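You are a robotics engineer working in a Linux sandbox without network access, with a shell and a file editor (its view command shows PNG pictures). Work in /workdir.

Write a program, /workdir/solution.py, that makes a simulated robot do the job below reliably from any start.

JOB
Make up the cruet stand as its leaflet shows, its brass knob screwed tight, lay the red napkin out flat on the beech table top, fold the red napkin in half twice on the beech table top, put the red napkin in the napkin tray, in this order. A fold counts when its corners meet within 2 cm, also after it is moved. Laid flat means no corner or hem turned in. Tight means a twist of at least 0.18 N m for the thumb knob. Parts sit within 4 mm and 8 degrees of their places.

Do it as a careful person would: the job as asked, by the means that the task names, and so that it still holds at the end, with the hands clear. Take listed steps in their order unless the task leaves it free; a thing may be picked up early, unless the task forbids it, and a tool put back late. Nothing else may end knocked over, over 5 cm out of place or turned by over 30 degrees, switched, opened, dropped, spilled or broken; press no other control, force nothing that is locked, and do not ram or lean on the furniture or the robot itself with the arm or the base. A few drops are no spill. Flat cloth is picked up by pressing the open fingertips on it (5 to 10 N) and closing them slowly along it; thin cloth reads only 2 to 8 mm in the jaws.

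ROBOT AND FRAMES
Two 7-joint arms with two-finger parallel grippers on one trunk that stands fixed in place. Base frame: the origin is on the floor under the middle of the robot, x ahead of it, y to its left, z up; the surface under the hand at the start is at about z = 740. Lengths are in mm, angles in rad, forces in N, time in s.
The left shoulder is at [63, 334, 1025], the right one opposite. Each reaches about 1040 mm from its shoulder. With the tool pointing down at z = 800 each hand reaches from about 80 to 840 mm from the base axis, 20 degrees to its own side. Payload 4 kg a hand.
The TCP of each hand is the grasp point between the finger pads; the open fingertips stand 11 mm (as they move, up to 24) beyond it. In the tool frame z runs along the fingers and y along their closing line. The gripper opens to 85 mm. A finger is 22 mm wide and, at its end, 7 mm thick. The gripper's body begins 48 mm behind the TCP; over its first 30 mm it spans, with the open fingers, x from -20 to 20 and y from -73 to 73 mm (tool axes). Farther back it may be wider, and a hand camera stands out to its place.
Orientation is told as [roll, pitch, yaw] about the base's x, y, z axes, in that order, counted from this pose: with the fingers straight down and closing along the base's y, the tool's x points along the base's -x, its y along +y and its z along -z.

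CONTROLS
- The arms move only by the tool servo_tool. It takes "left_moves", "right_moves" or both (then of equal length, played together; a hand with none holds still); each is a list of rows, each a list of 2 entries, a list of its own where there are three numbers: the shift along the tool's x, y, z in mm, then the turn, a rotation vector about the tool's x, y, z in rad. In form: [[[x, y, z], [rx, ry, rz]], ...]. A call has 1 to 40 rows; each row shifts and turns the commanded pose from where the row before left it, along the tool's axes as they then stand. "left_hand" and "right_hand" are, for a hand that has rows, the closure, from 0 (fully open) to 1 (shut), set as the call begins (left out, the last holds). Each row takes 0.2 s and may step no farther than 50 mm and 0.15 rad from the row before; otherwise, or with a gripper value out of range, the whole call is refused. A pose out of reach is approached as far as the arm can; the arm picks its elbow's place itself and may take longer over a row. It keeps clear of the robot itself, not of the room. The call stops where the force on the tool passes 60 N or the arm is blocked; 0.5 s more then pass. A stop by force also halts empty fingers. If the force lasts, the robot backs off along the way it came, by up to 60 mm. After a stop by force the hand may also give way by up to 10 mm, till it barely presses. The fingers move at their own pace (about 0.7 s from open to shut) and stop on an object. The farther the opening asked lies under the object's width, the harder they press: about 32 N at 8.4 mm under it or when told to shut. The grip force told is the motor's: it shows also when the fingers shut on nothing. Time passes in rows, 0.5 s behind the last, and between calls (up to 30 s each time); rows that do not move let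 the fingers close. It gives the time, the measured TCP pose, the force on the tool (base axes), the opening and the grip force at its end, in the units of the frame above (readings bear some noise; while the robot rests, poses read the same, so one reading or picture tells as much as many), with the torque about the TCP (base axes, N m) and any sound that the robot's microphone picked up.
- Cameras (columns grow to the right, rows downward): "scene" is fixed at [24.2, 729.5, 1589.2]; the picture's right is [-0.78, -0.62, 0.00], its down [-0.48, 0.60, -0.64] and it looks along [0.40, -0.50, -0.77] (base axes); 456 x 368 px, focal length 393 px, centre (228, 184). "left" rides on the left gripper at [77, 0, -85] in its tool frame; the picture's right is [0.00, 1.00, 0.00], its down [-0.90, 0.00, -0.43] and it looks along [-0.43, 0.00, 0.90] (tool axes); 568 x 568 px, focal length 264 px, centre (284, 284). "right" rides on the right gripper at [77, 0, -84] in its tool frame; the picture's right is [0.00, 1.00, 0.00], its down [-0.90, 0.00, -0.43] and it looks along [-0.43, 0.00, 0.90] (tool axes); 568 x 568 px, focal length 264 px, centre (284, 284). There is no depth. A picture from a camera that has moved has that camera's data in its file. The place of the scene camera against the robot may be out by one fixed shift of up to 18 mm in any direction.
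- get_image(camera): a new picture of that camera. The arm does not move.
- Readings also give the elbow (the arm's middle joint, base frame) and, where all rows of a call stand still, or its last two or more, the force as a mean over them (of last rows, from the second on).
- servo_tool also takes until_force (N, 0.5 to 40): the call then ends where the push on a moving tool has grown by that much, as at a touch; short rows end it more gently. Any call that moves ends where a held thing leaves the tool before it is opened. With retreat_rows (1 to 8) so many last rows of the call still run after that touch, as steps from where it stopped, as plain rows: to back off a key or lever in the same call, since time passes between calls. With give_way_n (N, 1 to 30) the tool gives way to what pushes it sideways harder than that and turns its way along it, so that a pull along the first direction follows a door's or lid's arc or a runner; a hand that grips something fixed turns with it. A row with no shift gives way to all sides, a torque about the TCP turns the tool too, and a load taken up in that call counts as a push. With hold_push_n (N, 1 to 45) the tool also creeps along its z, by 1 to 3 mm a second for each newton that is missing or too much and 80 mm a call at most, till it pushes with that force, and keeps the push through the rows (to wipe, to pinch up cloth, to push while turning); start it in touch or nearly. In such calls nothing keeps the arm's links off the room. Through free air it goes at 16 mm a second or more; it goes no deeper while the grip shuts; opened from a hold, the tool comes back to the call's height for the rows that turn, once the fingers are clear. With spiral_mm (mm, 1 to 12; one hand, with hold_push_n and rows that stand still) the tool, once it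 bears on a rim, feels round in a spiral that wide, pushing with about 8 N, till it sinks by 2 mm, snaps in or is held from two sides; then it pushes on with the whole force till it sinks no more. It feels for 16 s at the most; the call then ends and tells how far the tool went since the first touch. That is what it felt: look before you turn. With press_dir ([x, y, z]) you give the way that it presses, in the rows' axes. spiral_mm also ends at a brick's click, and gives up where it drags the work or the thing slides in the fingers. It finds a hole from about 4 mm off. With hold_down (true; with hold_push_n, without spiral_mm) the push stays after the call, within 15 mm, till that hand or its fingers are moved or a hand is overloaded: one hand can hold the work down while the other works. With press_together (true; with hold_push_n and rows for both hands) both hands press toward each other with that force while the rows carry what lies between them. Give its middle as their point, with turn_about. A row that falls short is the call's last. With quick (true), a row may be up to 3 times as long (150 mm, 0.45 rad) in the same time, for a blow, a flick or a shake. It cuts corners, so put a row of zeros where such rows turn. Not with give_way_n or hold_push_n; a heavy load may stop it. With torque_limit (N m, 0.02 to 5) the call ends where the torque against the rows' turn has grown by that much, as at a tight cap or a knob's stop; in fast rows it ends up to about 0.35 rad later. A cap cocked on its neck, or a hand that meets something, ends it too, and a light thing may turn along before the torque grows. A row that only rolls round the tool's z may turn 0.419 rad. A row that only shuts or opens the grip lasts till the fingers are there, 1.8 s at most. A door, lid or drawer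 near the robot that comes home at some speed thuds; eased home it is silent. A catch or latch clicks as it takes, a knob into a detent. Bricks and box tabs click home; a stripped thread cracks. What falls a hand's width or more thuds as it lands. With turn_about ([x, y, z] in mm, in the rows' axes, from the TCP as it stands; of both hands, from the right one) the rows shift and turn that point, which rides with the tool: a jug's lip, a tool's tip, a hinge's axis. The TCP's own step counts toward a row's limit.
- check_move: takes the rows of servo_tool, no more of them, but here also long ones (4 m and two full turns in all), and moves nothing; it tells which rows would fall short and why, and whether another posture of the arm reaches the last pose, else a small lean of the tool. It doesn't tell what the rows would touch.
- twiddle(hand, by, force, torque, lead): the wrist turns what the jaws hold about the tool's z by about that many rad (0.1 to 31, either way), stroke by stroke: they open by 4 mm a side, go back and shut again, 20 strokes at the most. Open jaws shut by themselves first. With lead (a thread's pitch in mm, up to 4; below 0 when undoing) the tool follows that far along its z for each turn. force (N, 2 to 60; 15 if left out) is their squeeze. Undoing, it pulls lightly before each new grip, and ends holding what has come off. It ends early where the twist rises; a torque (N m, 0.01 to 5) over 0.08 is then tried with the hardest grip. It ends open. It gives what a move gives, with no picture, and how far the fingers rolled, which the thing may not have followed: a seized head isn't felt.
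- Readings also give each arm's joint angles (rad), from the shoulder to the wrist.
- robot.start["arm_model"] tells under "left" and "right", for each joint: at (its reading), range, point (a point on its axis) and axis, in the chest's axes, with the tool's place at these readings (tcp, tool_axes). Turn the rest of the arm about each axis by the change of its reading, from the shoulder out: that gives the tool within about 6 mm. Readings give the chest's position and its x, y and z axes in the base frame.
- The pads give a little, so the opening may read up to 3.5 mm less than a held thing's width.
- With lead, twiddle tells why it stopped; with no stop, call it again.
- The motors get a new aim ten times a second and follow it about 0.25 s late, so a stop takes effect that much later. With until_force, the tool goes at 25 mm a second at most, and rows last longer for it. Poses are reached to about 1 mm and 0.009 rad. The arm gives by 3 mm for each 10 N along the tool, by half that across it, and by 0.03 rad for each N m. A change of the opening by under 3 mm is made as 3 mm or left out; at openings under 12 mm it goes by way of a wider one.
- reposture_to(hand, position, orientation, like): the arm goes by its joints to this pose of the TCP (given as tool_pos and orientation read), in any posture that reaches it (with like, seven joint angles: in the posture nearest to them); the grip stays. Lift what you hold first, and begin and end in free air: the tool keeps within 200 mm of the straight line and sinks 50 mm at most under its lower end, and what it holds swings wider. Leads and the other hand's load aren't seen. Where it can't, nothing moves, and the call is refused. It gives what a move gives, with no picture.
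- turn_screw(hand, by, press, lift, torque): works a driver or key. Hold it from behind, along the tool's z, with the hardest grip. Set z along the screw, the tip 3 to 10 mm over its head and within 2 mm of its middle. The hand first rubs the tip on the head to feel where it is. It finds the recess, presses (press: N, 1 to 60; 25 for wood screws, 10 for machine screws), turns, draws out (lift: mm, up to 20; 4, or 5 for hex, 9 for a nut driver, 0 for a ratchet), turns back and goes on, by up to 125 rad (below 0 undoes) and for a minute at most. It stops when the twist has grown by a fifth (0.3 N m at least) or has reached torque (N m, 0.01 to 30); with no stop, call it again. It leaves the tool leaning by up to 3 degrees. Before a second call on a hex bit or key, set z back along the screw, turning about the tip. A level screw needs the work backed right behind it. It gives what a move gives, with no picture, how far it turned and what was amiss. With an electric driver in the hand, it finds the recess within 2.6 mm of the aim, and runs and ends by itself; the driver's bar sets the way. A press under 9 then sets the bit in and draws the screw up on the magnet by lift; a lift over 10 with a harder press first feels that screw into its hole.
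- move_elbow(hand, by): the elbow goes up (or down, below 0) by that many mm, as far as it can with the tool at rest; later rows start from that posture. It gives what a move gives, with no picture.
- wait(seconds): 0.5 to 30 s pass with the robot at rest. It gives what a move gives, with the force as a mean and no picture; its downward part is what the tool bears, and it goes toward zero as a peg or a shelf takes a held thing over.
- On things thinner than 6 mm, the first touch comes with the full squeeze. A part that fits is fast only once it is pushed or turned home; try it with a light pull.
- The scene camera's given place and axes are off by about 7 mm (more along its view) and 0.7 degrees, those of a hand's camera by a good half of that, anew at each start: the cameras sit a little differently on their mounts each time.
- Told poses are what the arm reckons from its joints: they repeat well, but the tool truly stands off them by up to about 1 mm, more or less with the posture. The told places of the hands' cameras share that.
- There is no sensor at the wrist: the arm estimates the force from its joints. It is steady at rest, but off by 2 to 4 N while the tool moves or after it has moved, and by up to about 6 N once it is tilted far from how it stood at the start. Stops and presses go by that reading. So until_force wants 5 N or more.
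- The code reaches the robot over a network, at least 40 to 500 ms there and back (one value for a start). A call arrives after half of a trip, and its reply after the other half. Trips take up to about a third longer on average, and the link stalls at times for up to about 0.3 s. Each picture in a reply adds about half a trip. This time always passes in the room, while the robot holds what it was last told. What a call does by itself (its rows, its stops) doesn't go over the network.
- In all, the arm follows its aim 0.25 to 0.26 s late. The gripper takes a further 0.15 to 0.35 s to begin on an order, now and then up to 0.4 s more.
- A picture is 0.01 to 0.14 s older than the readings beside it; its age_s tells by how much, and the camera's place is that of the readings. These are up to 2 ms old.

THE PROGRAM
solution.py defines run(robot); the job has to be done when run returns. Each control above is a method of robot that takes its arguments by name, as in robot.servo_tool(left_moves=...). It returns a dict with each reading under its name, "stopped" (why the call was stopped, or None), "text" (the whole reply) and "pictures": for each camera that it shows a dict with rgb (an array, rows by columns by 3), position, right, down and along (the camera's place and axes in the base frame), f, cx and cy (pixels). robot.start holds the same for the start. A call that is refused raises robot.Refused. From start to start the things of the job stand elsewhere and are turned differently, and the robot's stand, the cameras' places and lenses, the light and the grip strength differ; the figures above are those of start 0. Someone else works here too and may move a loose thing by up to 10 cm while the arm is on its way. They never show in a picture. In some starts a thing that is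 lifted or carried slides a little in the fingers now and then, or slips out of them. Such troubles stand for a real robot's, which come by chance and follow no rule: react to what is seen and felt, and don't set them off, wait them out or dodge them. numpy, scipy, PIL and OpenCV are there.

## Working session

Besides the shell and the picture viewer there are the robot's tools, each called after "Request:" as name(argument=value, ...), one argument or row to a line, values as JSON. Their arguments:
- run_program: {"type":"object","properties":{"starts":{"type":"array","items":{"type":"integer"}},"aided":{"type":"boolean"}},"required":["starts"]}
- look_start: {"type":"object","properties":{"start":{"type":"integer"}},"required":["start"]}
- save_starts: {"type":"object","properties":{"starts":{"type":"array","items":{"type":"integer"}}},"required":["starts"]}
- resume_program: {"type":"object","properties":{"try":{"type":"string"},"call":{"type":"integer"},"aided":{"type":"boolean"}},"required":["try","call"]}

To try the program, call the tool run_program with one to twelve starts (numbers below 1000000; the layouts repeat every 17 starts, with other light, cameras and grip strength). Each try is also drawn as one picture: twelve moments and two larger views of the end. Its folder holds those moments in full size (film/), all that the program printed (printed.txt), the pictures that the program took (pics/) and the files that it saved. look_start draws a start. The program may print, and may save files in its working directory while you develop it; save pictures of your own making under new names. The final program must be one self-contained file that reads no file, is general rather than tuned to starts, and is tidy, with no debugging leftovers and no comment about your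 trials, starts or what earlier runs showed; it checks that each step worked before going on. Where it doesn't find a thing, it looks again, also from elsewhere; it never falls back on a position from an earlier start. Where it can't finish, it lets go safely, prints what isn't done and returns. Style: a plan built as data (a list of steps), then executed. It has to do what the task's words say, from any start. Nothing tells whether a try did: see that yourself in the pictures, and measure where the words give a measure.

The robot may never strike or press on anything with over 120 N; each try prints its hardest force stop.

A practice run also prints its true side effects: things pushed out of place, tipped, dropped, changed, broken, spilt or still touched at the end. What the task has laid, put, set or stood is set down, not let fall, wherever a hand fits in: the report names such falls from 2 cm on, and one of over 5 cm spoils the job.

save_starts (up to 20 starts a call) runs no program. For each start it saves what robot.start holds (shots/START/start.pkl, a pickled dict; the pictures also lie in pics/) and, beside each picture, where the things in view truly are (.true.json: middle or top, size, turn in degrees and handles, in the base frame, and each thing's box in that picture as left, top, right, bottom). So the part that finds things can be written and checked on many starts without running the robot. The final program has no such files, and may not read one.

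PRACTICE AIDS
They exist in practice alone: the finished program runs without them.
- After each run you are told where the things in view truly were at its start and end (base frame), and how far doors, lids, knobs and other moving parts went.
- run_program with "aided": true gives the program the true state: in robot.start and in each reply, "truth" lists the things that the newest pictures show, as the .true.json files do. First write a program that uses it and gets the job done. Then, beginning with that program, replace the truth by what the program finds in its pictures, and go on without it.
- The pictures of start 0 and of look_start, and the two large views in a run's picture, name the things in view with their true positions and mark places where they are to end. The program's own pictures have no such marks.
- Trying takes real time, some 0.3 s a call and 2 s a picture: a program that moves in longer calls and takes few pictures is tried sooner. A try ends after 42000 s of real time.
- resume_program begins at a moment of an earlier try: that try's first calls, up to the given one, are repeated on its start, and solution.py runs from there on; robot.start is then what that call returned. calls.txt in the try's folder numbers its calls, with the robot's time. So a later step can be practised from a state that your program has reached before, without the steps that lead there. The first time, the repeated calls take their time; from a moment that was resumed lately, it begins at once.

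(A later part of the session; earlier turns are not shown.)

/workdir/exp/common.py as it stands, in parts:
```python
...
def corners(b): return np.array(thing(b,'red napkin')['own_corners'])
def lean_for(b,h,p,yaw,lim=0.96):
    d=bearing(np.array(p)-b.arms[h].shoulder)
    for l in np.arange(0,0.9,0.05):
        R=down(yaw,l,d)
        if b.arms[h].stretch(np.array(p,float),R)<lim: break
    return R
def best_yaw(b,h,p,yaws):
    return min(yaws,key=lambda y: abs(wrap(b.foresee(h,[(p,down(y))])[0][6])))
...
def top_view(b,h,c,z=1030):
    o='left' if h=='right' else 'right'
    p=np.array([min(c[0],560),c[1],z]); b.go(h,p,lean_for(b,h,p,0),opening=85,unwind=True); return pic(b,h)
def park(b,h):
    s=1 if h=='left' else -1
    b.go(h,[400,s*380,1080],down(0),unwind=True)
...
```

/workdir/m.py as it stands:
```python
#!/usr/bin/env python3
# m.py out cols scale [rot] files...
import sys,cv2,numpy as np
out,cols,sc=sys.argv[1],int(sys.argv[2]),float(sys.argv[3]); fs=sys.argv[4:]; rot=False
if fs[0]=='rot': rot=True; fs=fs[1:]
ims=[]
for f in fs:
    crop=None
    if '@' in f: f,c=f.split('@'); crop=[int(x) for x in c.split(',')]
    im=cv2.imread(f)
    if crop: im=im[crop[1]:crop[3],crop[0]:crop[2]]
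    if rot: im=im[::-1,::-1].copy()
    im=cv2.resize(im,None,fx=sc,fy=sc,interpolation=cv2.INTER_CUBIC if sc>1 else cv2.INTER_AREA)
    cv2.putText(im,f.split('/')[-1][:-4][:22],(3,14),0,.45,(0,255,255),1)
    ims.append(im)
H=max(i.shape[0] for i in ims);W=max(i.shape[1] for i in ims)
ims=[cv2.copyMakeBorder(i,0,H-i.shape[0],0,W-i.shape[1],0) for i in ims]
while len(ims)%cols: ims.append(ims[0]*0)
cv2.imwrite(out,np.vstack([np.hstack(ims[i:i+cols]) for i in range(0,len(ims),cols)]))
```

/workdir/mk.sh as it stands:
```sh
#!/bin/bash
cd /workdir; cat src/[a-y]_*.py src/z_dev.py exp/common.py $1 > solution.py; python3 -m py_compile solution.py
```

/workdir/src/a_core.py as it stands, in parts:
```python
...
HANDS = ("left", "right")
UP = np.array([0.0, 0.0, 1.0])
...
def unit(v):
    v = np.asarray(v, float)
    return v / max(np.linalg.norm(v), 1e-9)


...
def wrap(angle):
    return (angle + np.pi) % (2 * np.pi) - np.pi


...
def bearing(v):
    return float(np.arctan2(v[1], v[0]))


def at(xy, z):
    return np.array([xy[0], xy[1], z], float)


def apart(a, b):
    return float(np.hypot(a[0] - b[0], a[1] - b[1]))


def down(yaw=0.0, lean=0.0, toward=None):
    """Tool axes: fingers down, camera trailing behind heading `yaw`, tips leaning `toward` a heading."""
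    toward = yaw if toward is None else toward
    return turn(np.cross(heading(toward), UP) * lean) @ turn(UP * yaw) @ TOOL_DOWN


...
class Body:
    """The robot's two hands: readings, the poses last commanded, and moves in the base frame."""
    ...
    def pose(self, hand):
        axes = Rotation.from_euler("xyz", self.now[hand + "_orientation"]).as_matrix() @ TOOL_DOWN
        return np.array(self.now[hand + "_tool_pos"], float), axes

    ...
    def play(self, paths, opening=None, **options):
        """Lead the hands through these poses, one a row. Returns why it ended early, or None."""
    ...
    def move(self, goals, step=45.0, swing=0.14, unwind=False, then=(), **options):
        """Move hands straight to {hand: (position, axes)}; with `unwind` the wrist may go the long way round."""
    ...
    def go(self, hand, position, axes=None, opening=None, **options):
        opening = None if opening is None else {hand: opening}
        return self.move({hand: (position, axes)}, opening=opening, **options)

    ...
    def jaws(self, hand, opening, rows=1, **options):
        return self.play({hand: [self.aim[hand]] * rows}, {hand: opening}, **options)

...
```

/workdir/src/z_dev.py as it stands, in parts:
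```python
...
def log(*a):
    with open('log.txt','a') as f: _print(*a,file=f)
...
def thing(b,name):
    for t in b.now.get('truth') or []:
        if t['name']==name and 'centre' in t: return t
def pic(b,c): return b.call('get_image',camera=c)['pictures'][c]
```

View /workdir/v/a.png

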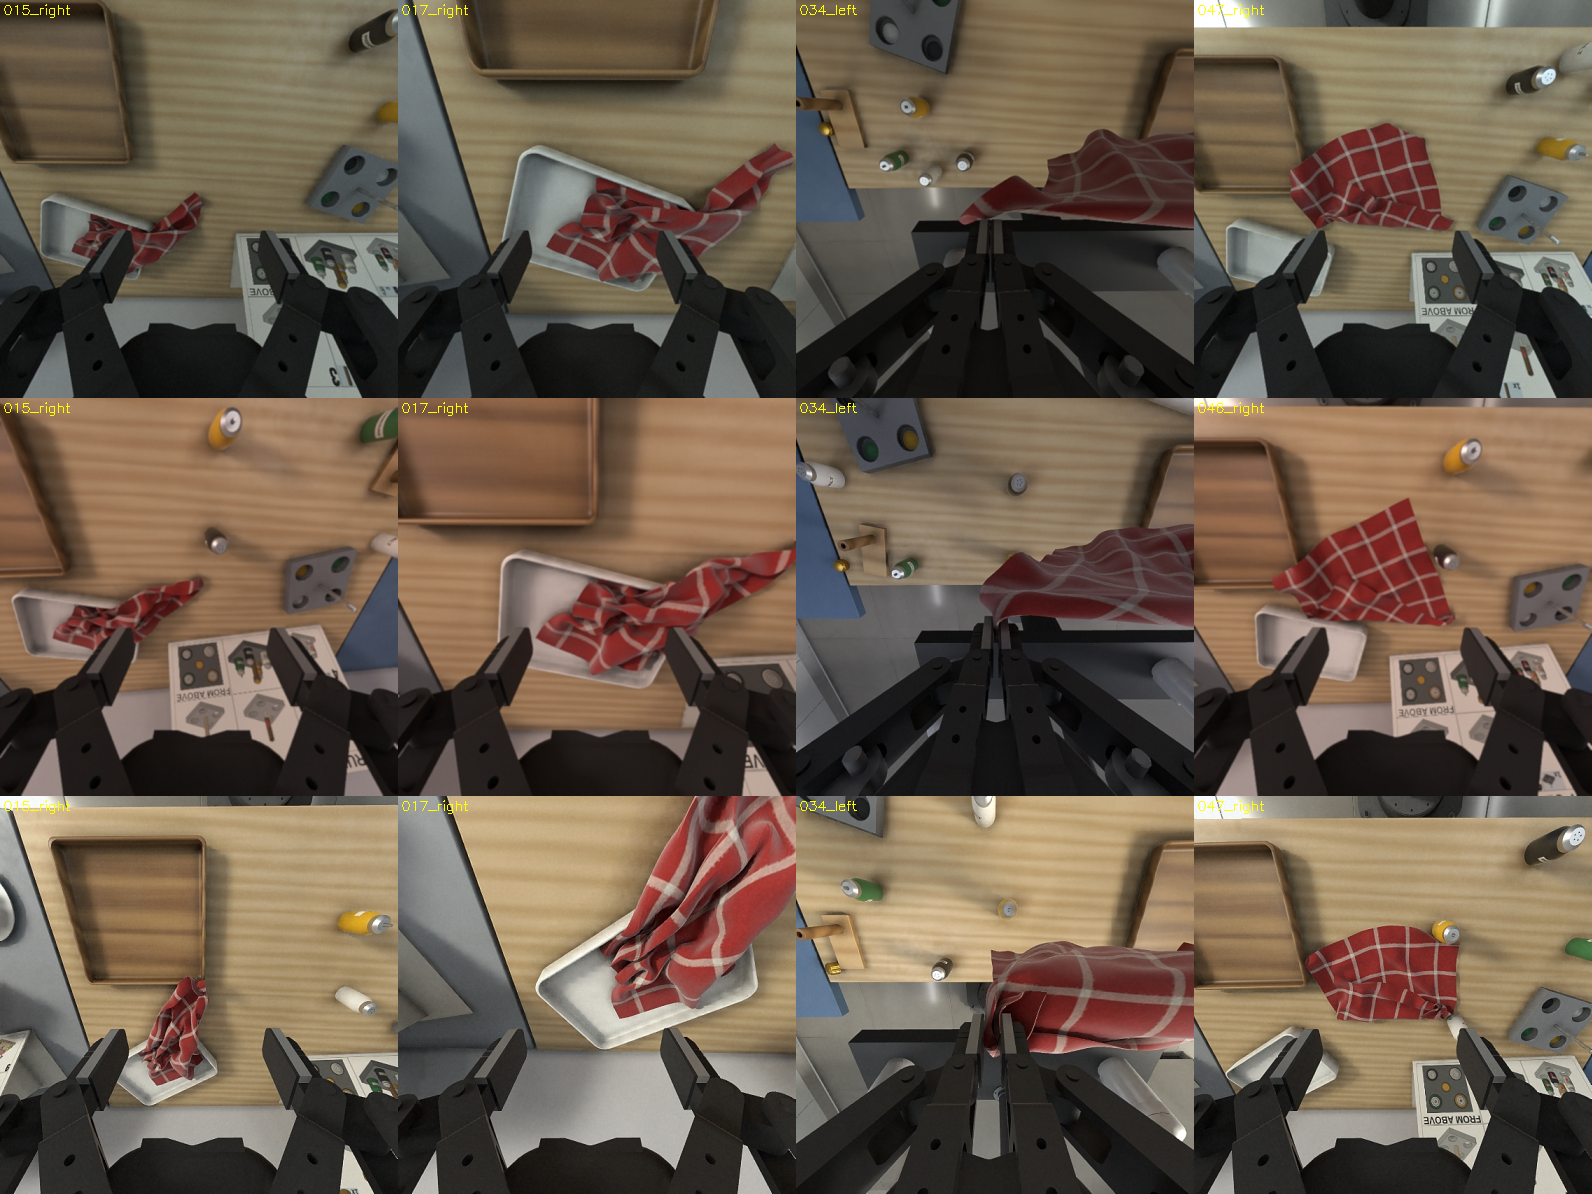

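```bash
cd /workdir; cat >> exp/common.py <<'E'
def near(b,h,y):
    y0=bearing(-b.aim[h][1][:,0]); return y if abs(wrap(y-y0))<np.pi/2 else y+np.pi
def pinch2(b,pts,yaw,op=40,z=740,F=6):
    Y={h:best_yaw(b,h,at(p,z+80),[yaw,yaw+np.pi]) for h,p in pts.items()}
    R={h:lean_for(b,h,at(p,z+80),Y[h]) for h,p in pts.items()}
    for h,p in pts.items():
        b.go(h,at(p,z)-R[h][:,2]*120,R[h],opening=op,unwind=True)
    for h,p in pts.items():
        b.go(h,at(p,z)-R[h][:,2]*35); b.go(h,at(p,z)-R[h][:,2]*10,until_force=6); b.jaws(h,0,rows=3,hold_push_n=F)
    return Y
def lay2(b,ctr,Y,S=285):
    x0=ctr[0]-S/2
    def both(x,z,sep,lean=0,**k):
        return b.move({'left':([x,ctr[1]+sep/2,z],down(Y['left'],lean,0)),'right':([x,ctr[1]-sep/2,z],down(Y['right'],lean,0))},**k)
    sep=apart(b.aim['left'][0],b.aim['right'][0])
    b.move({h:(b.aim[h][0]+[0,0,130],None) for h in HANDS},step=25)
    both(x0+40,1070,sep-15,step=30)
    both(x0+40,1070,sep+90,step=10,until_force=5)
    s=b.pose('left')[0][1]-b.pose('right')[0][1]; log('sep',s); pic(b,'left')
    s-=16
    both(x0-40,740+S+35,s,step=25)
    both(x0+S*0.15,740+S*0.8,s,step=20)
    both(x0+S*0.6,740+S*0.3,s,step=20)
    both(x0+S-40,780,s,step=20)
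    both(x0+S-15,768,s,step=10)
    b.play({h:[b.aim[h]] for h in HANDS},{h:45 for h in HANDS})
    b.move({h:(b.aim[h][0]+[0,0,80],None) for h in HANDS})
E
cat > exp/e4.py <<'E'
def run(robot):
    b=Body(robot); T=np.array([648,100,740.]); pic(b,'right'); C=corners(b); c=np.array(thing(b,'red napkin')['centre'])
    ctr=T+[-150,-20,0]
    b.go('right',[450,-150,1000])
    e=unit(at(C[0]-C[3],0)); n=np.cross(UP,e); n*=np.sign(n@(c-C[0]))
    Y=pinch2(b,{'left':C[0]-e*25+n*12,'right':C[3]+e*22+n*12},bearing(e)+np.pi/2)
    rot=wrap(np.pi/2-bearing(e)); lay2(b,ctr,{h:Y[h]+rot for h in HANDS})
    park(b,'left'); top_view(b,'right',ctr,1060)
E
./mk.sh exp/e4.py
```

```text
(no output)
```

Request:
resume_program(
  try="007_start0",
  call=34,
  aided=true,
)

```text
start 0: the program ran to its end; ended at 144 s after 24 calls; force stops 0; side effects: none; picture: runs/008_start0/film.png
truly, at the start (base frame, mm): cruet stand middle [625.0, 358.0, 803.0], turned -108.0 degrees; handle post middle [487.0, 543.0, 796.0], turned -90.0 degrees; salt shaker middle [344.0, 370.0, 778.0], turned -42.0 degrees; pepper shaker middle [376.0, 288.0, 778.0], turned 62.0 degrees; sesame oil cruet middle [481.0, 378.0, 784.0], turned -110.0 degrees; rice vinegar cruet middle [376.0, 443.0, 784.0], turned -11.0 degrees; thumb knob middle [441.0, 585.0, 751.0], turned -153.0 degrees; red napkin middle [765.0, -213.0, 770.0], its own corners [[749.0, -84.0, 759.0], [663.0, -251.0, 756.0], [801.0, -341.0, 757.0], [862.0, -172.0, 757.0]], 32% lying open; beech table top top [648.0, 100.0, 740.0], turned -90.0 degrees; napkin tray top [458.0, -220.0, 745.0], turned -90.0 degrees; napkin tray middle [458.0, -220.0, 754.0], turned -90.0 degrees; peg board middle [457.0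, 543.0, 755.0], turned -90.0 degrees; leaflet middle [848.0, 332.0, 873.0], turned -89.0 degrees
truly, at the end (base frame, mm): cruet stand middle [625.0, 358.0, 803.0], turned -108.0 degrees; handle post middle [487.0, 543.0, 796.0], turned -90.0 degrees; salt shaker middle [344.0, 370.0, 778.0], turned -42.0 degrees; pepper shaker middle [376.0, 288.0, 778.0], turned 62.0 degrees; sesame oil cruet middle [481.0, 378.0, 784.0], turned -110.0 degrees; rice vinegar cruet middle [376.0, 443.0, 784.0], turned -11.0 degrees; thumb knob middle [441.0, 585.0, 751.0], turned -153.0 degrees; red napkin middle [542.0, 50.0, 745.0], its own corners [[613.0, 176.0, 756.0], [404.0, 196.0, 742.0], [408.0, -102.0, 741.0], [551.0, -46.0, 741.0]], 69% lying open; beech table top top [648.0, 100.0, 740.0], turned -90.0 degrees; napkin tray top [458.0, -220.0, 745.0], turned -90.0 degrees; peg board middle [457.0, 543.0, 755.0], turned -90.0 degrees; napkin tray middle [458.0, -220.0, 754.0], turned -90.0 degrees
```

```bash
cd /workdir; for r in runs/008*; do echo $r; cat $r/log.txt | cut -c1-260; done; python3 m.py v/a.png 3 1 $(ls runs/008*/pics/*.png | tail -3)
```

```text
runs/008_start0
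#1   pic right [[652.0, 218.0, 745.0], [547.0, -53.0, 741.0], [538.0, -149.0, 746.0], [488.0, 92.0, 741.0]] 0.63
#2 84.0 servo R6 [450.7, -150.8, 1000.7] [0.0, 0.0, 0.0] q[1.6, 0.2, 1.2, 2.5] F[1, -1, -1] w85.1 g0.0  [1s] 
#3 90.8 servo L30 [641.0, 195.0, 861.5] [-0.0, -0.0, 2.22] q[1.2, -0.1, 1.1, 0.7] F[-1, 0, 0] w39.9 g0.1  [4s] 
#4 93.8 servo R7 [512.8, 94.3, 860.1] [-0.0, 0.0, -0.91] q[1.0, 0.2, 1.2, 1.4] F[1, 0, -1] w40.3 g0.1  [2s] 
#5 95.1 servo L2 [638.9, 192.2, 774.9] [-0.0, -0.0, 2.23] q[1.3, -0.1, 0.9, 0.7] F[0, 0, -1] w39.9 g0.0  [1s] 
#6 96.8 servo L1 [639.9, 192.8, 764.2] [-0.0, -0.0, 2.23] q[1.3, -0.1, 0.9, 0.7] F[0, 1, 2] w39.9 g0.6 stopped in row 1 (left hand): the force on the tool changed by as much as w [3s] 
#7 103.0 servo L3 [640.3, 191.7, 765.7] [-0.0, 0.0, 2.22] q[1.3, -0.1, 0.9, 0.7] F[-1, 0, 6] w2.0 g5.6  [19s] 
#8 104.1 servo R2 [512.3, 94.7, 774.9] [-0.0, -0.0, -0.91] q[1.1, 0.2, 1.0, 1.4] F[1, -1, 1] w40.3 g0.1  [3s] 
#9 105.8 servo R1 [513.4, 94.7, 763.6] [-0.0, -0.0, -0.91] q[1.1, 0.2, 1.0, 1.4] F[-1, -1, 2] w40.3 g0.5 stopped in row 1 (right hand): the force on the tool changed by as much as  [5s] 
#10 112.0 servo R3 [513.0, 95.1, 765.3] [0.0, 0.0, -0.91] q[1.1, 0.2, 1.0, 1.4] F[-1, -2, 6] w6.9 g14.9  [24s] 
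#11 114.1 servo L6 [639.9, 192.1, 896.4] [-0.0, 0.01, 2.22] q[1.2, -0.1, 1.2, 0.7] F[0, 0, -1] w2.0 g4.9 R6 [512.5, 94.1, 891.9] [-0.0, 0.0, -0.91] q[1.0, 0.2, 1.3, 1.4] F[-1, -2, 1] w1.7 g31.7  [8s] 
#12 117.3 servo L11 [393.3, 153.8, 1069.9] [0.0, 0.01, 3.14] q[1.6, -0.0, 1.4, -0.4] F[0, 1, 0] w2.0 g5.2 R11 [394.7, 6.9, 1068.2] [-0.0, 0.0, -0.0] q[1.3, 0.2, 1.5, 2.2] F[-1, -2, 2] w1.7 g31.3  [11s] 
#13 120.2 servo L6 [394.8, 193.3, 1070.3] [0.0, -0.0, 3.14] q[1.6, -0.0, 1.4, -0.3] F[-1, -2, -1] w1.7 g31.9 R6 [394.4, -34.2, 1068.8] [0.0, 0.0, -0.0] q[1.4, 0.2, 1.4, 2.3] F[-1, 1, 0] w1.7 g31.9 stopped in row 6 (right hand): the force on the tool changed by
sep 227.5
#14   pic left [[381.0, 191.0, 1035.0], [405.0, 186.0, 794.0], [365.0, -70.0, 799.0], [350.0, -32.0, 994.0]] 0.17
#15 122.9 servo L4 [315.9, 186.7, 1059.5] [-0.0, -0.0, -3.14] q[1.8, 0.0, 1.3, -0.5] F[0, 0, -1] w1.7 g31.6 R4 [316.1, -25.8, 1059.3] [-0.0, -0.0, 0.0] q[1.6, 0.1, 1.4, 2.1] F[0, 0, 2] w1.7 g31.6  [8s] 
#16 125.0 servo L7 [398.8, 187.2, 967.4] [-0.0, -0.0, -3.14] q[1.9, -0.0, 1.1, -0.3] F[0, 0, 0] w1.7 g32.0 R7 [399.0, -25.6, 967.9] [-0.0, -0.0, 0.0] q[1.6, 0.2, 1.2, 2.2] F[-2, -1, -1] w1.7 g32.1  [7s] 
#17 128.0 servo L10 [526.3, 188.3, 825.0] [-0.0, 0.0, -3.14] q[1.7, -0.1, 0.8, -0.2] F[0, 2, 0] w1.7 g31.4 R10 [527.3, -25.2, 824.6] [-0.0, -0.0, 0.0] q[1.4, 0.4, 1.0, 2.3] F[-2, -2, 1] w1.7 g32.3  [12s] 
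#18 129.7 servo L5 [600.7, 186.2, 779.2] [-0.0, -0.0, -3.14] q[1.4, -0.2, 0.9, -0.1] F[0, 0, 0] w1.7 g32.0 R5 [601.0, -25.9, 778.8] [0.0, -0.0, 0.0] q[1.1, 0.4, 1.0, 2.4] F[0, -2, 1] w1.7 g31.6  [8s] 
#19 131.1 servo L3 [625.8, 186.0, 770.5] [-0.0, 0.0, -3.14] q[1.3, -0.2, 0.9, -0.1] F[-2, 1, 3] w1.7 g31.7 R3 [626.5, -24.4, 770.8] [0.0, -0.0, 0.01] q[1.0, 0.4, 1.1, 2.4] F[-2, -2, 5] w1.7 g31.4  [6s] 
#20 134.3 servo L1 [625.4, 186.0, 767.5] [-0.0, 0.0, -3.14] q[1.3, -0.2, 0.9, -0.1] F[0, 1, -1] w44.9 g0.1 R1 [626.6, -24.0, 772.7] [0.0, -0.0, 0.01] q[1.0, 0.4, 1.1, 2.4] F[-1, -1, 1] w45.2 g0.0  [11s] 
#21 135.5 servo L2 [625.5, 186.7, 848.5] [-0.0, 0.0, -3.14] q[1.3, -0.2, 1.1, -0.1] F[0, 0, 0] w44.9 g0.0 R2 [626.2, -25.6, 846.9] [0.0, -0.0, 0.0] q[0.9, 0.4, 1.2, 2.5] F[-2, -2, 0] w45.2 g0.1  [3s] 
#22 140.8 servo L23 [400.3, 379.9, 1080.8] [0.0, 0.0, 0.0] q[1.7, -0.1, 1.4, -2.9] F[-1, 1, 1] w44.9 g0.1  [4s] 
#23 143.8 servo R7 [498.9, 80.8, 1059.8] [-0.0, 0.0, 0.0] q[0.7, 0.3, 1.7, 2.3] F[0, 0, 0] w85.1 g0.1  [2s] 
#24   pic right [[613.0, 176.0, 756.0], [404.0, 196.0, 742.0], [408.0, -102.0, 741.0], [551.0, -46.0, 741.0]] 0.69
```

View /workdir/v/a.png

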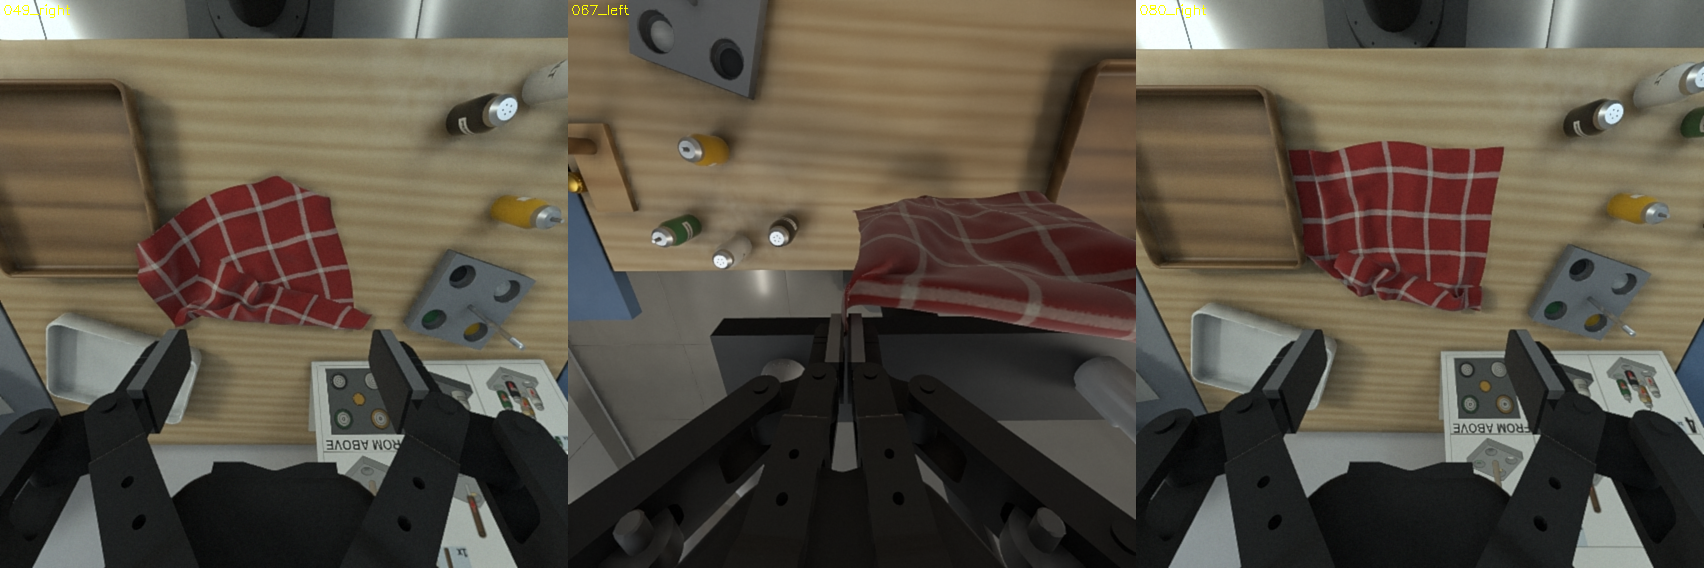

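```bash
cd /workdir; cat > exp/e5.py <<'E'
def run(robot):
    b=Body(robot); T=np.array([648,100,740.]); pic(b,'right'); C=corners(b); c=np.array(thing(b,'red napkin')['centre'])
    ctr=T+[-150,0,0]
    b.go('right',[450,-150,1000])
    e=unit(at(C[1]-C[2],0)); n=np.cross(UP,e); n*=np.sign(n@(c-C[0]+[200,0,0]))
    Y=pinch2(b,{'left':C[1]-e*16+np.array([10,0,0]),'right':C[2]+e*28+np.array([10,0,0])},bearing(e)+np.pi/2,op=32)
    rot=wrap(np.pi/2-bearing(e)); lay2(b,ctr,{h:Y[h]+rot for h in HANDS},300)
    park(b,'left'); top_view(b,'right',ctr,1060)
E
./mk.sh exp/e5.py
```

```text
(no output)
```

Request:
resume_program(
  try="008_start0",
  call=58,
  aided=true,
)

```text
start 0: the program ran to its end; ended at 205 s after 24 calls; force stops 0; side effects: none; picture: runs/009_start0/film.png
truly, at the start (base frame, mm): cruet stand middle [625.0, 358.0, 803.0], turned -108.0 degrees; handle post middle [487.0, 543.0, 796.0], turned -90.0 degrees; salt shaker middle [344.0, 370.0, 778.0], turned -42.0 degrees; pepper shaker middle [376.0, 288.0, 778.0], turned 62.0 degrees; sesame oil cruet middle [481.0, 378.0, 784.0], turned -110.0 degrees; rice vinegar cruet middle [376.0, 443.0, 784.0], turned -11.0 degrees; thumb knob middle [441.0, 585.0, 751.0], turned -153.0 degrees; red napkin middle [765.0, -213.0, 770.0], its own corners [[749.0, -84.0, 759.0], [663.0, -251.0, 756.0], [801.0, -341.0, 757.0], [862.0, -172.0, 757.0]], 32% lying open; beech table top top [648.0, 100.0, 740.0], turned -90.0 degrees; napkin tray top [458.0, -220.0, 745.0], turned -90.0 degrees; napkin tray middle [458.0, -220.0, 754.0], turned -90.0 degrees; peg board middle [457.0, 543.0, 755.0], turned -90.0 degrees; leaflet middle [848.0, 332.0, 873.0], turned -89.0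 degrees
truly, at the end (base frame, mm): cruet stand middle [625.0, 358.0, 803.0], turned -108.0 degrees; handle post middle [487.0, 543.0, 796.0], turned -90.0 degrees; salt shaker middle [344.0, 370.0, 778.0], turned -42.0 degrees; pepper shaker middle [376.0, 288.0, 778.0], turned 62.0 degrees; sesame oil cruet middle [481.0, 378.0, 784.0], turned -110.0 degrees; rice vinegar cruet middle [376.0, 443.0, 784.0], turned -11.0 degrees; thumb knob middle [441.0, 585.0, 751.0], turned -153.0 degrees; red napkin middle [539.0, 101.0, 743.0], its own corners [[382.0, 261.0, 753.0], [625.0, 230.0, 754.0], [624.0, -43.0, 751.0], [405.0, -42.0, 740.0]], 85% lying open; beech table top top [648.0, 100.0, 740.0], turned -90.0 degrees; napkin tray top [458.0, -221.0, 745.0], turned -90.0 degrees; peg board middle [457.0, 543.0, 755.0], turned -90.0 degrees; napkin tray middle [458.0, -221.0, 754.0], turned -90.0 degrees
```

```bash
cd /workdir; for r in runs/009*; do echo $r; tail -2 $r/calls.txt; grep -E "pic|sep|reach|left the|F\[.*, [4-9]\]" $r/log.txt | cut -c1-200; done; python3 m.py v/a.png 2 1 $(ls runs/009*/pics/*.png | tail -2)
```

```text
runs/009_start0
81 204.3 s servo_tool
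82 204.5 s get_image
#1   pic right [[613.0, 176.0, 756.0], [404.0, 196.0, 742.0], [408.0, -102.0, 741.0], [551.0, -46.0, 741.0]] 0.69
#7 167.2 servo L3 [415.7, 178.7, 765.5] [0.01, 0.0, -3.13] q[2.1, -0.3, 0.4, -0.1] F[0, 0, 6] w2.3 g6.0  [16s] 
#10 172.1 servo R3 [417.7, -69.6, 765.1] [-0.01, 0.0, -3.13] q[1.9, -0.2, 0.6, -0.4] F[0, 2, 6] w2.0 g31.4  [9s] 
sep 247.10000000000002
#14   pic left [[428.0, 254.0, 775.0], [380.0, 224.0, 1046.0], [379.0, -22.0, 1029.0], [435.0, -45.0, 783.0]] 0.17
#24   pic right [[382.0, 261.0, 753.0], [625.0, 230.0, 754.0], [624.0, -43.0, 751.0], [405.0, -42.0, 740.0]] 0.85
```

View /workdir/v/a.png

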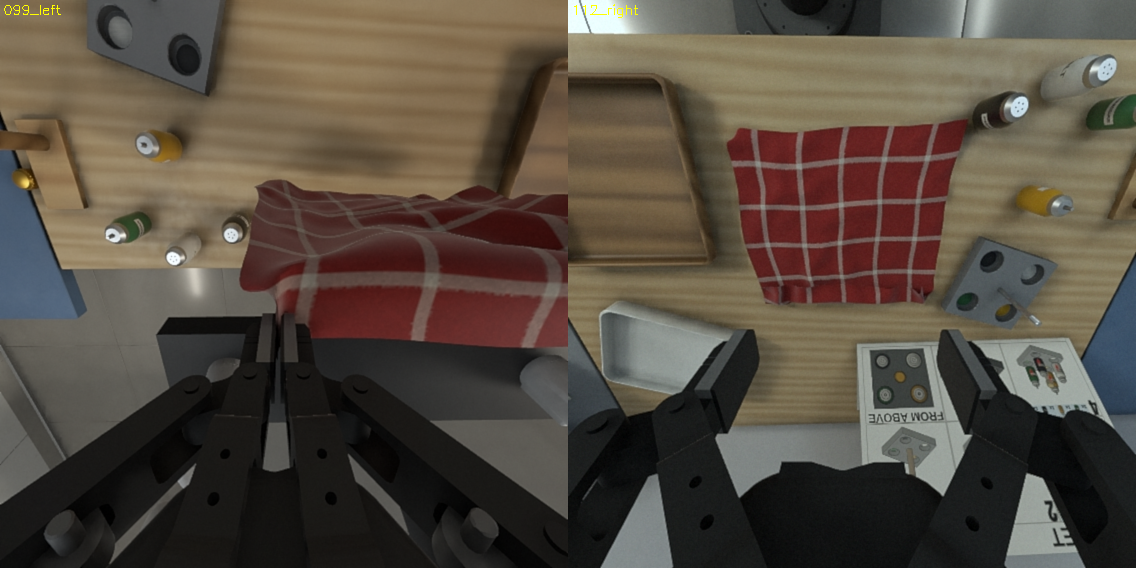

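```bash
cd /workdir; cat >> exp/common.py <<'E'
def lay3(b,ctr,Y,S=300,endlean=0.6):
    x0=ctr[0]-S/2
    def both(x,z,sep,lean=0,**k):
        R={h:down(Y[h],lean,np.pi) for h in HANDS}
        return b.move({h:(np.array([x,ctr[1]+s*sep/2,z])-R[h][:,2]*24,R[h]) for h,s in zip(HANDS,(1,-1))},**k)
    sep=apart(b.aim['left'][0],b.aim['right'][0])
    b.move({h:(b.aim[h][0]+[0,0,40],None) for h in HANDS},step=20); pic(b,'left'); pic(b,'right')
    b.move({h:(b.aim[h][0]+[0,0,100],None) for h in HANDS},step=25)
    both(x0+40,1070,sep-15,step=30)
    both(x0+40,1070,sep+90,step=10,until_force=5)
    s=b.pose('left')[0][1]-b.pose('right')[0][1]; log('sep',s); pic(b,'left')
    s-=12
    both(x0-60,740+S+20,s,step=25)
    both(x0+60,740+S*0.8,s,step=20)
    both(x0+S*0.65,740+S*0.3,s,step=20)
    both(x0+S-50,765,s,endlean,step=20)
    both(x0+S-12,750,s,endlean,step=10)
    b.play({h:[b.aim[h]] for h in HANDS},{h:16 for h in HANDS})
    b.move({h:(b.aim[h][0]+[30,0,25],None) for h in HANDS},step=10)
    b.move({h:(b.aim[h][0]+[-30,0,80],None) for h in HANDS})
E
cat > exp/e6.py <<'E'
def run(robot):
    b=Body(robot); T=np.array([648,100,740.]); pic(b,'right'); C=corners(b); c=np.array(thing(b,'red napkin')['centre'])
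    ctr=T+[-170,-5,0]
    b.go('right',[450,-150,1000])
    e=unit(at(C[1]-C[2],0))
    pts={'left':C[1]-e*12+np.array([0,0,0]),'right':C[2]+e*18+np.array([0,0,0])}
    Y={'left':-np.pi/2,'right':np.pi/2}
    for h,p in pts.items():
        b.go(h,at(p,860),down(Y[h]),opening=40,unwind=True)
    for h,p in pts.items():
        b.go(h,at(p,775)); b.go(h,at(p,750),until_force=6); b.jaws(h,0,rows=3,hold_push_n=6)
    lay3(b,ctr,Y,endlean=0.45)
    park(b,'left'); top_view(b,'right',ctr,1060)
E
./mk.sh exp/e6.py
```

```text
(no output)
```

Request:
resume_program(
  try="008_start0",
  call=58,
  aided=true,
)

```text
start 0: the program ran to its end; ended at 205 s after 28 calls; force stops 0; side effects: none; picture: runs/010_start0/film.png
truly, at the start (base frame, mm): cruet stand middle [625.0, 358.0, 803.0], turned -108.0 degrees; handle post middle [487.0, 543.0, 796.0], turned -90.0 degrees; salt shaker middle [344.0, 370.0, 778.0], turned -42.0 degrees; pepper shaker middle [376.0, 288.0, 778.0], turned 62.0 degrees; sesame oil cruet middle [481.0, 378.0, 784.0], turned -110.0 degrees; rice vinegar cruet middle [376.0, 443.0, 784.0], turned -11.0 degrees; thumb knob middle [441.0, 585.0, 751.0], turned -153.0 degrees; red napkin middle [765.0, -213.0, 770.0], its own corners [[749.0, -84.0, 759.0], [663.0, -251.0, 756.0], [801.0, -341.0, 757.0], [862.0, -172.0, 757.0]], 32% lying open; beech table top top [648.0, 100.0, 740.0], turned -90.0 degrees; napkin tray top [458.0, -220.0, 745.0], turned -90.0 degrees; napkin tray middle [458.0, -220.0, 754.0], turned -90.0 degrees; peg board middle [457.0, 543.0, 755.0], turned -90.0 degrees; leaflet middle [848.0, 332.0, 873.0], turned -89.0 degrees
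truly, at the end (base frame, mm): cruet stand middle [625.0, 358.0, 803.0], turned -108.0 degrees; handle post middle [487.0, 543.0, 796.0], turned -90.0 degrees; salt shaker middle [344.0, 370.0, 778.0], turned -42.0 degrees; pepper shaker middle [376.0, 288.0, 778.0], turned 62.0 degrees; sesame oil cruet middle [481.0, 378.0, 784.0], turned -110.0 degrees; rice vinegar cruet middle [376.0, 443.0, 784.0], turned -11.0 degrees; thumb knob middle [441.0, 585.0, 751.0], turned -153.0 degrees; red napkin middle [438.0, -40.0, 754.0], its own corners [[420.0, -1.0, 775.0], [359.0, -102.0, 741.0], [629.0, -89.0, 747.0], [325.0, -49.0, 760.0]], 28% lying open; beech table top top [648.0, 100.0, 740.0], turned -90.0 degrees; napkin tray top [458.0, -220.0, 745.0], turned -90.0 degrees; peg board middle [457.0, 543.0, 755.0], turned -90.0 degrees; napkin tray middle [458.0, -220.0, 754.0], turned -90.0 degrees
```

```bash
cd /workdir; for r in runs/010*; do echo $r; tail -1 $r/calls.txt; grep -E "pic|sep|reach|left the|F\[.*, [4-9]\]" $r/log.txt | cut -c1-300; done; python3 m.py v/a.png 4 0.85 $(ls runs/010*/pics/*.png | tail -4)
```

```text
runs/010_start0
86 205.1 s get_image
#1   pic right [[613.0, 176.0, 756.0], [404.0, 196.0, 742.0], [408.0, -102.0, 741.0], [551.0, -46.0, 741.0]] 0.69
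#7 163.0 servo L3 [404.1, 182.9, 765.3] [0.0, -0.01, -1.57] q[2.1, -0.5, 0.5, -1.4] F[-1, 1, 6] w0.0 g25.6  [4s] 
#10 167.9 servo R3 [408.1, -84.1, 765.3] [-0.0, -0.0, 1.57] q[1.9, -0.5, 0.6, -1.7] F[-3, -1, 6] w1.7 g31.9  [5s] 
#12   pic left [[602.0, 185.0, 759.0], [394.0, 192.0, 741.0], [405.0, -99.0, 773.0], [525.0, -42.0, 741.0]] 0.69
#13   pic right [[602.0, 185.0, 759.0], [394.0, 192.0, 741.0], [405.0, -99.0, 773.0], [525.0, -42.0, 741.0]] 0.69
sep 357.79999999999995
#17   pic left [[413.0, 41.0, 776.0], [319.0, -123.0, 823.0], [373.0, -97.0, 1061.0], [329.0, -114.0, 788.0]] 0.15
#22 189.2 servo L5 [617.3, 267.3, 776.0] [-0.45, 0.0, -1.57] q[0.7, -0.5, 1.7, -1.5] F[-1, 2, 1] w0.0 g25.5 R5 [614.8, -79.0, 775.2] [0.45, -0.0, 1.57] q[0.1, -0.6, 2.0, -1.9] F[-2, -1, -1] w1.7 g31.7  [5s] {'right hand out of reach, approached as far as the arm can': 'row 4 (row 4: joint 4 at its e
#24 191.5 servo L4 [625.8, 267.6, 782.6] [-0.45, 0.0, -1.57] q[0.6, -0.5, 1.8, -1.5] F[-1, 1, -1] w15.8 g0.1 R4 [614.9, -78.9, 776.3] [0.45, 0.0, 1.57] q[0.1, -0.6, 2.0, -1.9] F[-1, -1, -1] w15.5 g0.1  [2s] {'right hand out of reach, approached as far as the arm can': 'row 1 (row 1: joint 4, 6 at it
#28   pic right [[420.0, -1.0, 775.0], [359.0, -102.0, 741.0], [629.0, -89.0, 747.0], [325.0, -49.0, 760.0]] 0.28
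```

View /workdir/v/a.png

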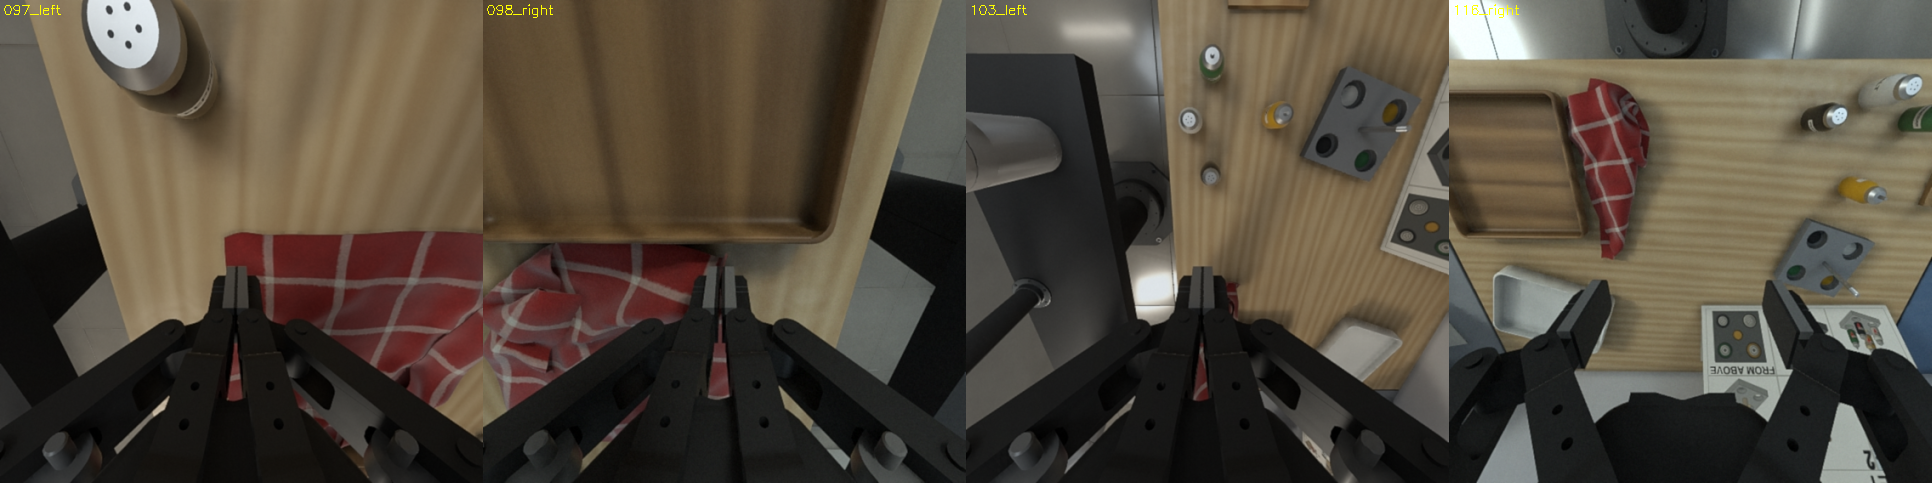

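```bash
cd /workdir; grep -h -B1 -E "servo [LR]3 .*, [5-7]\] w" runs/00[789]*/log.txt runs/010*/log.txt | awk '{print $1,$2,$4,$7,$(NF-3),$(NF-2),$(NF-1)}' | grep -v '^--' | paste - - | cut -c1-120; cat >> exp/common.py <<'E'
def lay4(b,ctr,Y,S=300):
    x0=ctr[0]+S/2
    def both(x,z,sep,lean=0,**k):
        R={h:down(Y[h],lean,0) for h in HANDS}
        return b.move({h:(np.array([x,ctr[1]+s*sep/2,z])-R[h][:,2]*24,R[h]) for h,s in zip(HANDS,(1,-1))},**k)
    sep=apart(b.aim['left'][0],b.aim['right'][0])
    b.move({h:(b.aim[h][0]+[0,0,140],None) for h in HANDS},step=25)
    both(x0-40,1060,sep-15,0.5,step=30)
    both(x0-40,1060,sep+90,0.5,step=10,until_force=5)
    s=b.pose('left')[0][1]-b.pose('right')[0][1]; log('sep',s); pic(b,'left')
    s-=12
    both(x0+40,740+S+10,s,0.6,step=25)
    both(x0-80,740+S*0.75,s,0.3,step=20)
    both(x0-S*0.7,740+S*0.25,s,step=20)
    both(x0-S+50,758,s,step=20)
    both(x0-S+12,745,s,step=10)
    b.play({h:[b.aim[h]] for h in HANDS},{h:40 for h in HANDS})
    b.move({h:(b.aim[h][0]+[0,0,80],None) for h in HANDS})
E
cat > exp/e7.py <<'E'
def run(robot):
    b=Body(robot); T=np.array([648,100,740.]); pic(b,'right'); C=corners(b); c=np.array(thing(b,'red napkin')['centre'])
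    ctr=T+[-130,-10,0]
    b.go('right',[450,-150,1000])
    e=unit(at(C[1]-C[2],0))
    Y=pinch2(b,{'left':C[1]-e*18+np.array([12,0,0]),'right':C[2]+e*28+np.array([12,0,0])},bearing(e)+np.pi/2,op=32)
    lay4(b,ctr,Y)
    park(b,'left'); top_view(b,'right',ctr,1060)
E
./mk.sh exp/e7.py
```

```text
#3 8.9 R1 782.7] as much as	#4 12.1 R3 782.9] 7] w0.7 g31.1
awk: cmd. line:1: (FILENAME=- FNR=3) fatal: attempt to access field -2
```

Request:
resume_program(
  try="008_start0",
  call=58,
  aided=true,
)

```text
start 0: the program ran to its end; ended at 201 s after 24 calls; force stops 0; side effects: none; picture: runs/011_start0/film.png
truly, at the start (base frame, mm): cruet stand middle [625.0, 358.0, 803.0], turned -108.0 degrees; handle post middle [487.0, 543.0, 796.0], turned -90.0 degrees; salt shaker middle [344.0, 370.0, 778.0], turned -42.0 degrees; pepper shaker middle [376.0, 288.0, 778.0], turned 62.0 degrees; sesame oil cruet middle [481.0, 378.0, 784.0], turned -110.0 degrees; rice vinegar cruet middle [376.0, 443.0, 784.0], turned -11.0 degrees; thumb knob middle [441.0, 585.0, 751.0], turned -153.0 degrees; red napkin middle [765.0, -213.0, 770.0], its own corners [[749.0, -84.0, 759.0], [663.0, -251.0, 756.0], [801.0, -341.0, 757.0], [862.0, -172.0, 757.0]], 32% lying open; beech table top top [648.0, 100.0, 740.0], turned -90.0 degrees; napkin tray top [458.0, -220.0, 745.0], turned -90.0 degrees; napkin tray middle [458.0, -220.0, 754.0], turned -90.0 degrees; peg board middle [457.0, 543.0, 755.0], turned -90.0 degrees; leaflet middle [848.0, 332.0, 873.0], turned -89.0 degrees
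truly, at the end (base frame, mm): cruet stand middle [625.0, 358.0, 803.0], turned -108.0 degrees; handle post middle [487.0, 543.0, 796.0], turned -90.0 degrees; salt shaker middle [344.0, 370.0, 778.0], turned -42.0 degrees; pepper shaker middle [376.0, 288.0, 778.0], turned 62.0 degrees; sesame oil cruet middle [481.0, 378.0, 784.0], turned -110.0 degrees; rice vinegar cruet middle [376.0, 443.0, 784.0], turned -11.0 degrees; thumb knob middle [441.0, 585.0, 751.0], turned -153.0 degrees; red napkin middle [503.0, 92.0, 745.0], its own corners [[645.0, 264.0, 741.0], [368.0, 227.0, 742.0], [372.0, -65.0, 741.0], [647.0, -43.0, 741.0]], 84% lying open; beech table top top [648.0, 100.0, 740.0], turned -90.0 degrees; napkin tray top [458.0, -220.0, 745.0], turned -90.0 degrees; peg board middle [457.0, 543.0, 755.0], turned -90.0 degrees; napkin tray middle [458.0, -220.0, 754.0], turned -90.0 degrees
```

```bash
cd /workdir; for r in runs/011*; do echo $r; tail -1 $r/calls.txt; grep -E "pic|sep|reach|left the|F\[.*, [4-9]\]" $r/log.txt | cut -c1-300; done; python3 m.py v/a.png 2 0.85 $(ls runs/011*/pics/*.png | tail -2)
```

```text
runs/011_start0
82 200.4 s get_image
#1   pic right [[613.0, 176.0, 756.0], [404.0, 196.0, 742.0], [408.0, -102.0, 741.0], [551.0, -46.0, 741.0]] 0.69
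#7 162.7 servo L3 [417.3, 176.6, 765.3] [0.0, 0.0, -3.12] q[2.1, -0.3, 0.5, -0.1] F[1, 0, 5] w1.7 g31.9  [3s] 
#10 167.8 servo R3 [419.5, -70.0, 765.2] [-0.0, 0.0, -3.13] q[1.9, -0.2, 0.6, -0.4] F[-2, 0, 5] w2.0 g31.4  [6s] 
sep 248.1
#14   pic left [[652.0, 258.0, 824.0], [630.0, 223.0, 1047.0], [624.0, -42.0, 1039.0], [671.0, -39.0, 811.0]] 0.16
#24   pic right [[645.0, 264.0, 741.0], [368.0, 227.0, 742.0], [372.0, -65.0, 741.0], [647.0, -43.0, 741.0]] 0.84
```

View /workdir/v/a.png

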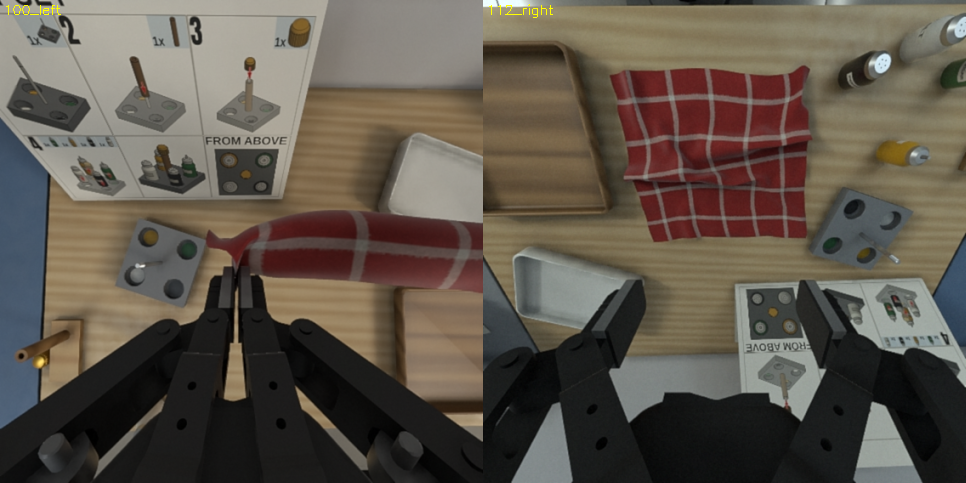

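```bash
cd /workdir; cat >> exp/common.py <<'E'
def lay5(b,ctr,Y,S=300):
    x0=ctr[0]-S/2
    def both(x,z,sep,lean=0,**k):
        R={h:down(Y[h],lean,0) for h in HANDS}
        return b.move({h:(np.array([x,ctr[1]+s*sep/2,z])-R[h][:,2]*24,R[h]) for h,s in zip(HANDS,(1,-1))},**k)
    sep=apart(b.aim['left'][0],b.aim['right'][0])
    b.move({h:(b.aim[h][0]+[0,0,20],None) for h in HANDS},step=25)
    both(x0+150,980,sep-8,step=30)
    both(x0,1080,sep-8,step=30); pic(b,'scene')
    both(x0,1080,sep+90,step=10,until_force=5)
    s=b.pose('left')[0][1]-b.pose('right')[0][1]; log('sep',s); pic(b,'scene')
    s-=12
    both(x0-90,740+S+15,s,step=25); pic(b,'scene')
    both(x0+40,740+S*0.8,s,step=20); pic(b,'scene')
    both(x0+S*0.6,740+S*0.25,s,step=20); pic(b,'scene')
    both(x0+S-60,755,s,step=20)
    both(x0+S-12,745,s,step=10)
    b.play({h:[b.aim[h]] for h in HANDS},{h:40 for h in HANDS})
    b.move({h:(b.aim[h][0]+[0,0,80],None) for h in HANDS})
E
cat > exp/e8.py <<'E'
def run(robot):
    b=Body(robot); T=np.array([648,100,740.]); pic(b,'right'); C=corners(b); c=np.array(thing(b,'red napkin')['centre'])
    ctr=T+[-140,-5,0]
    b.go('right',[450,-150,1000])
    e=unit(at(C[0]-C[3],0))
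    Y=pinch2(b,{'left':C[0]-e*24-np.array([8,0,0]),'right':C[3]+e*20-np.array([8,0,0])},bearing(e)+np.pi/2,op=32)
    lay5(b,ctr,Y)
    park(b,'left'); top_view(b,'right',ctr,1060)
E
./mk.sh exp/e8.py
```

```text
(no output)
```

Request:
resume_program(
  try="011_start0",
  call=82,
  aided=true,
)

```text
start 0: the program ran to its end; ended at 261 s after 29 calls; force stops 0; side effects: none; picture: runs/012_start0/film.png
truly, at the start (base frame, mm): cruet stand middle [625.0, 358.0, 803.0], turned -108.0 degrees; handle post middle [487.0, 543.0, 796.0], turned -90.0 degrees; salt shaker middle [344.0, 370.0, 778.0], turned -42.0 degrees; pepper shaker middle [376.0, 288.0, 778.0], turned 62.0 degrees; sesame oil cruet middle [481.0, 378.0, 784.0], turned -110.0 degrees; rice vinegar cruet middle [376.0, 443.0, 784.0], turned -11.0 degrees; thumb knob middle [441.0, 585.0, 751.0], turned -153.0 degrees; red napkin middle [765.0, -213.0, 770.0], its own corners [[749.0, -84.0, 759.0], [663.0, -251.0, 756.0], [801.0, -341.0, 757.0], [862.0, -172.0, 757.0]], 32% lying open; beech table top top [648.0, 100.0, 740.0], turned -90.0 degrees; napkin tray top [458.0, -220.0, 745.0], turned -90.0 degrees; napkin tray middle [458.0, -220.0, 754.0], turned -90.0 degrees; peg board middle [457.0, 543.0, 755.0], turned -90.0 degrees; leaflet middle [848.0, 332.0, 873.0], turned -89.0 degrees
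truly, at the end (base frame, mm): cruet stand middle [627.0, 369.0, 803.0], turned -104.0 degrees; handle post middle [487.0, 543.0, 796.0], turned -90.0 degrees; salt shaker middle [344.0, 370.0, 778.0], turned -42.0 degrees; pepper shaker middle [376.0, 288.0, 778.0], turned 62.0 degrees; sesame oil cruet middle [481.0, 378.0, 784.0], turned -110.0 degrees; rice vinegar cruet middle [376.0, 443.0, 784.0], turned -11.0 degrees; thumb knob middle [441.0, 585.0, 751.0], turned -153.0 degrees; red napkin middle [439.0, 263.0, 765.0], its own corners [[618.0, 291.0, 741.0], [372.0, 343.0, 755.0], [388.0, 152.0, 741.0], [376.0, 305.0, 741.0]], 33% lying open; beech table top top [648.0, 100.0, 740.0], turned -90.0 degrees; napkin tray top [458.0, -220.0, 745.0], turned -90.0 degrees; peg board middle [457.0, 543.0, 755.0], turned -90.0 degrees; napkin tray middle [458.0, -220.0, 754.0], turned -90.0 degrees
```

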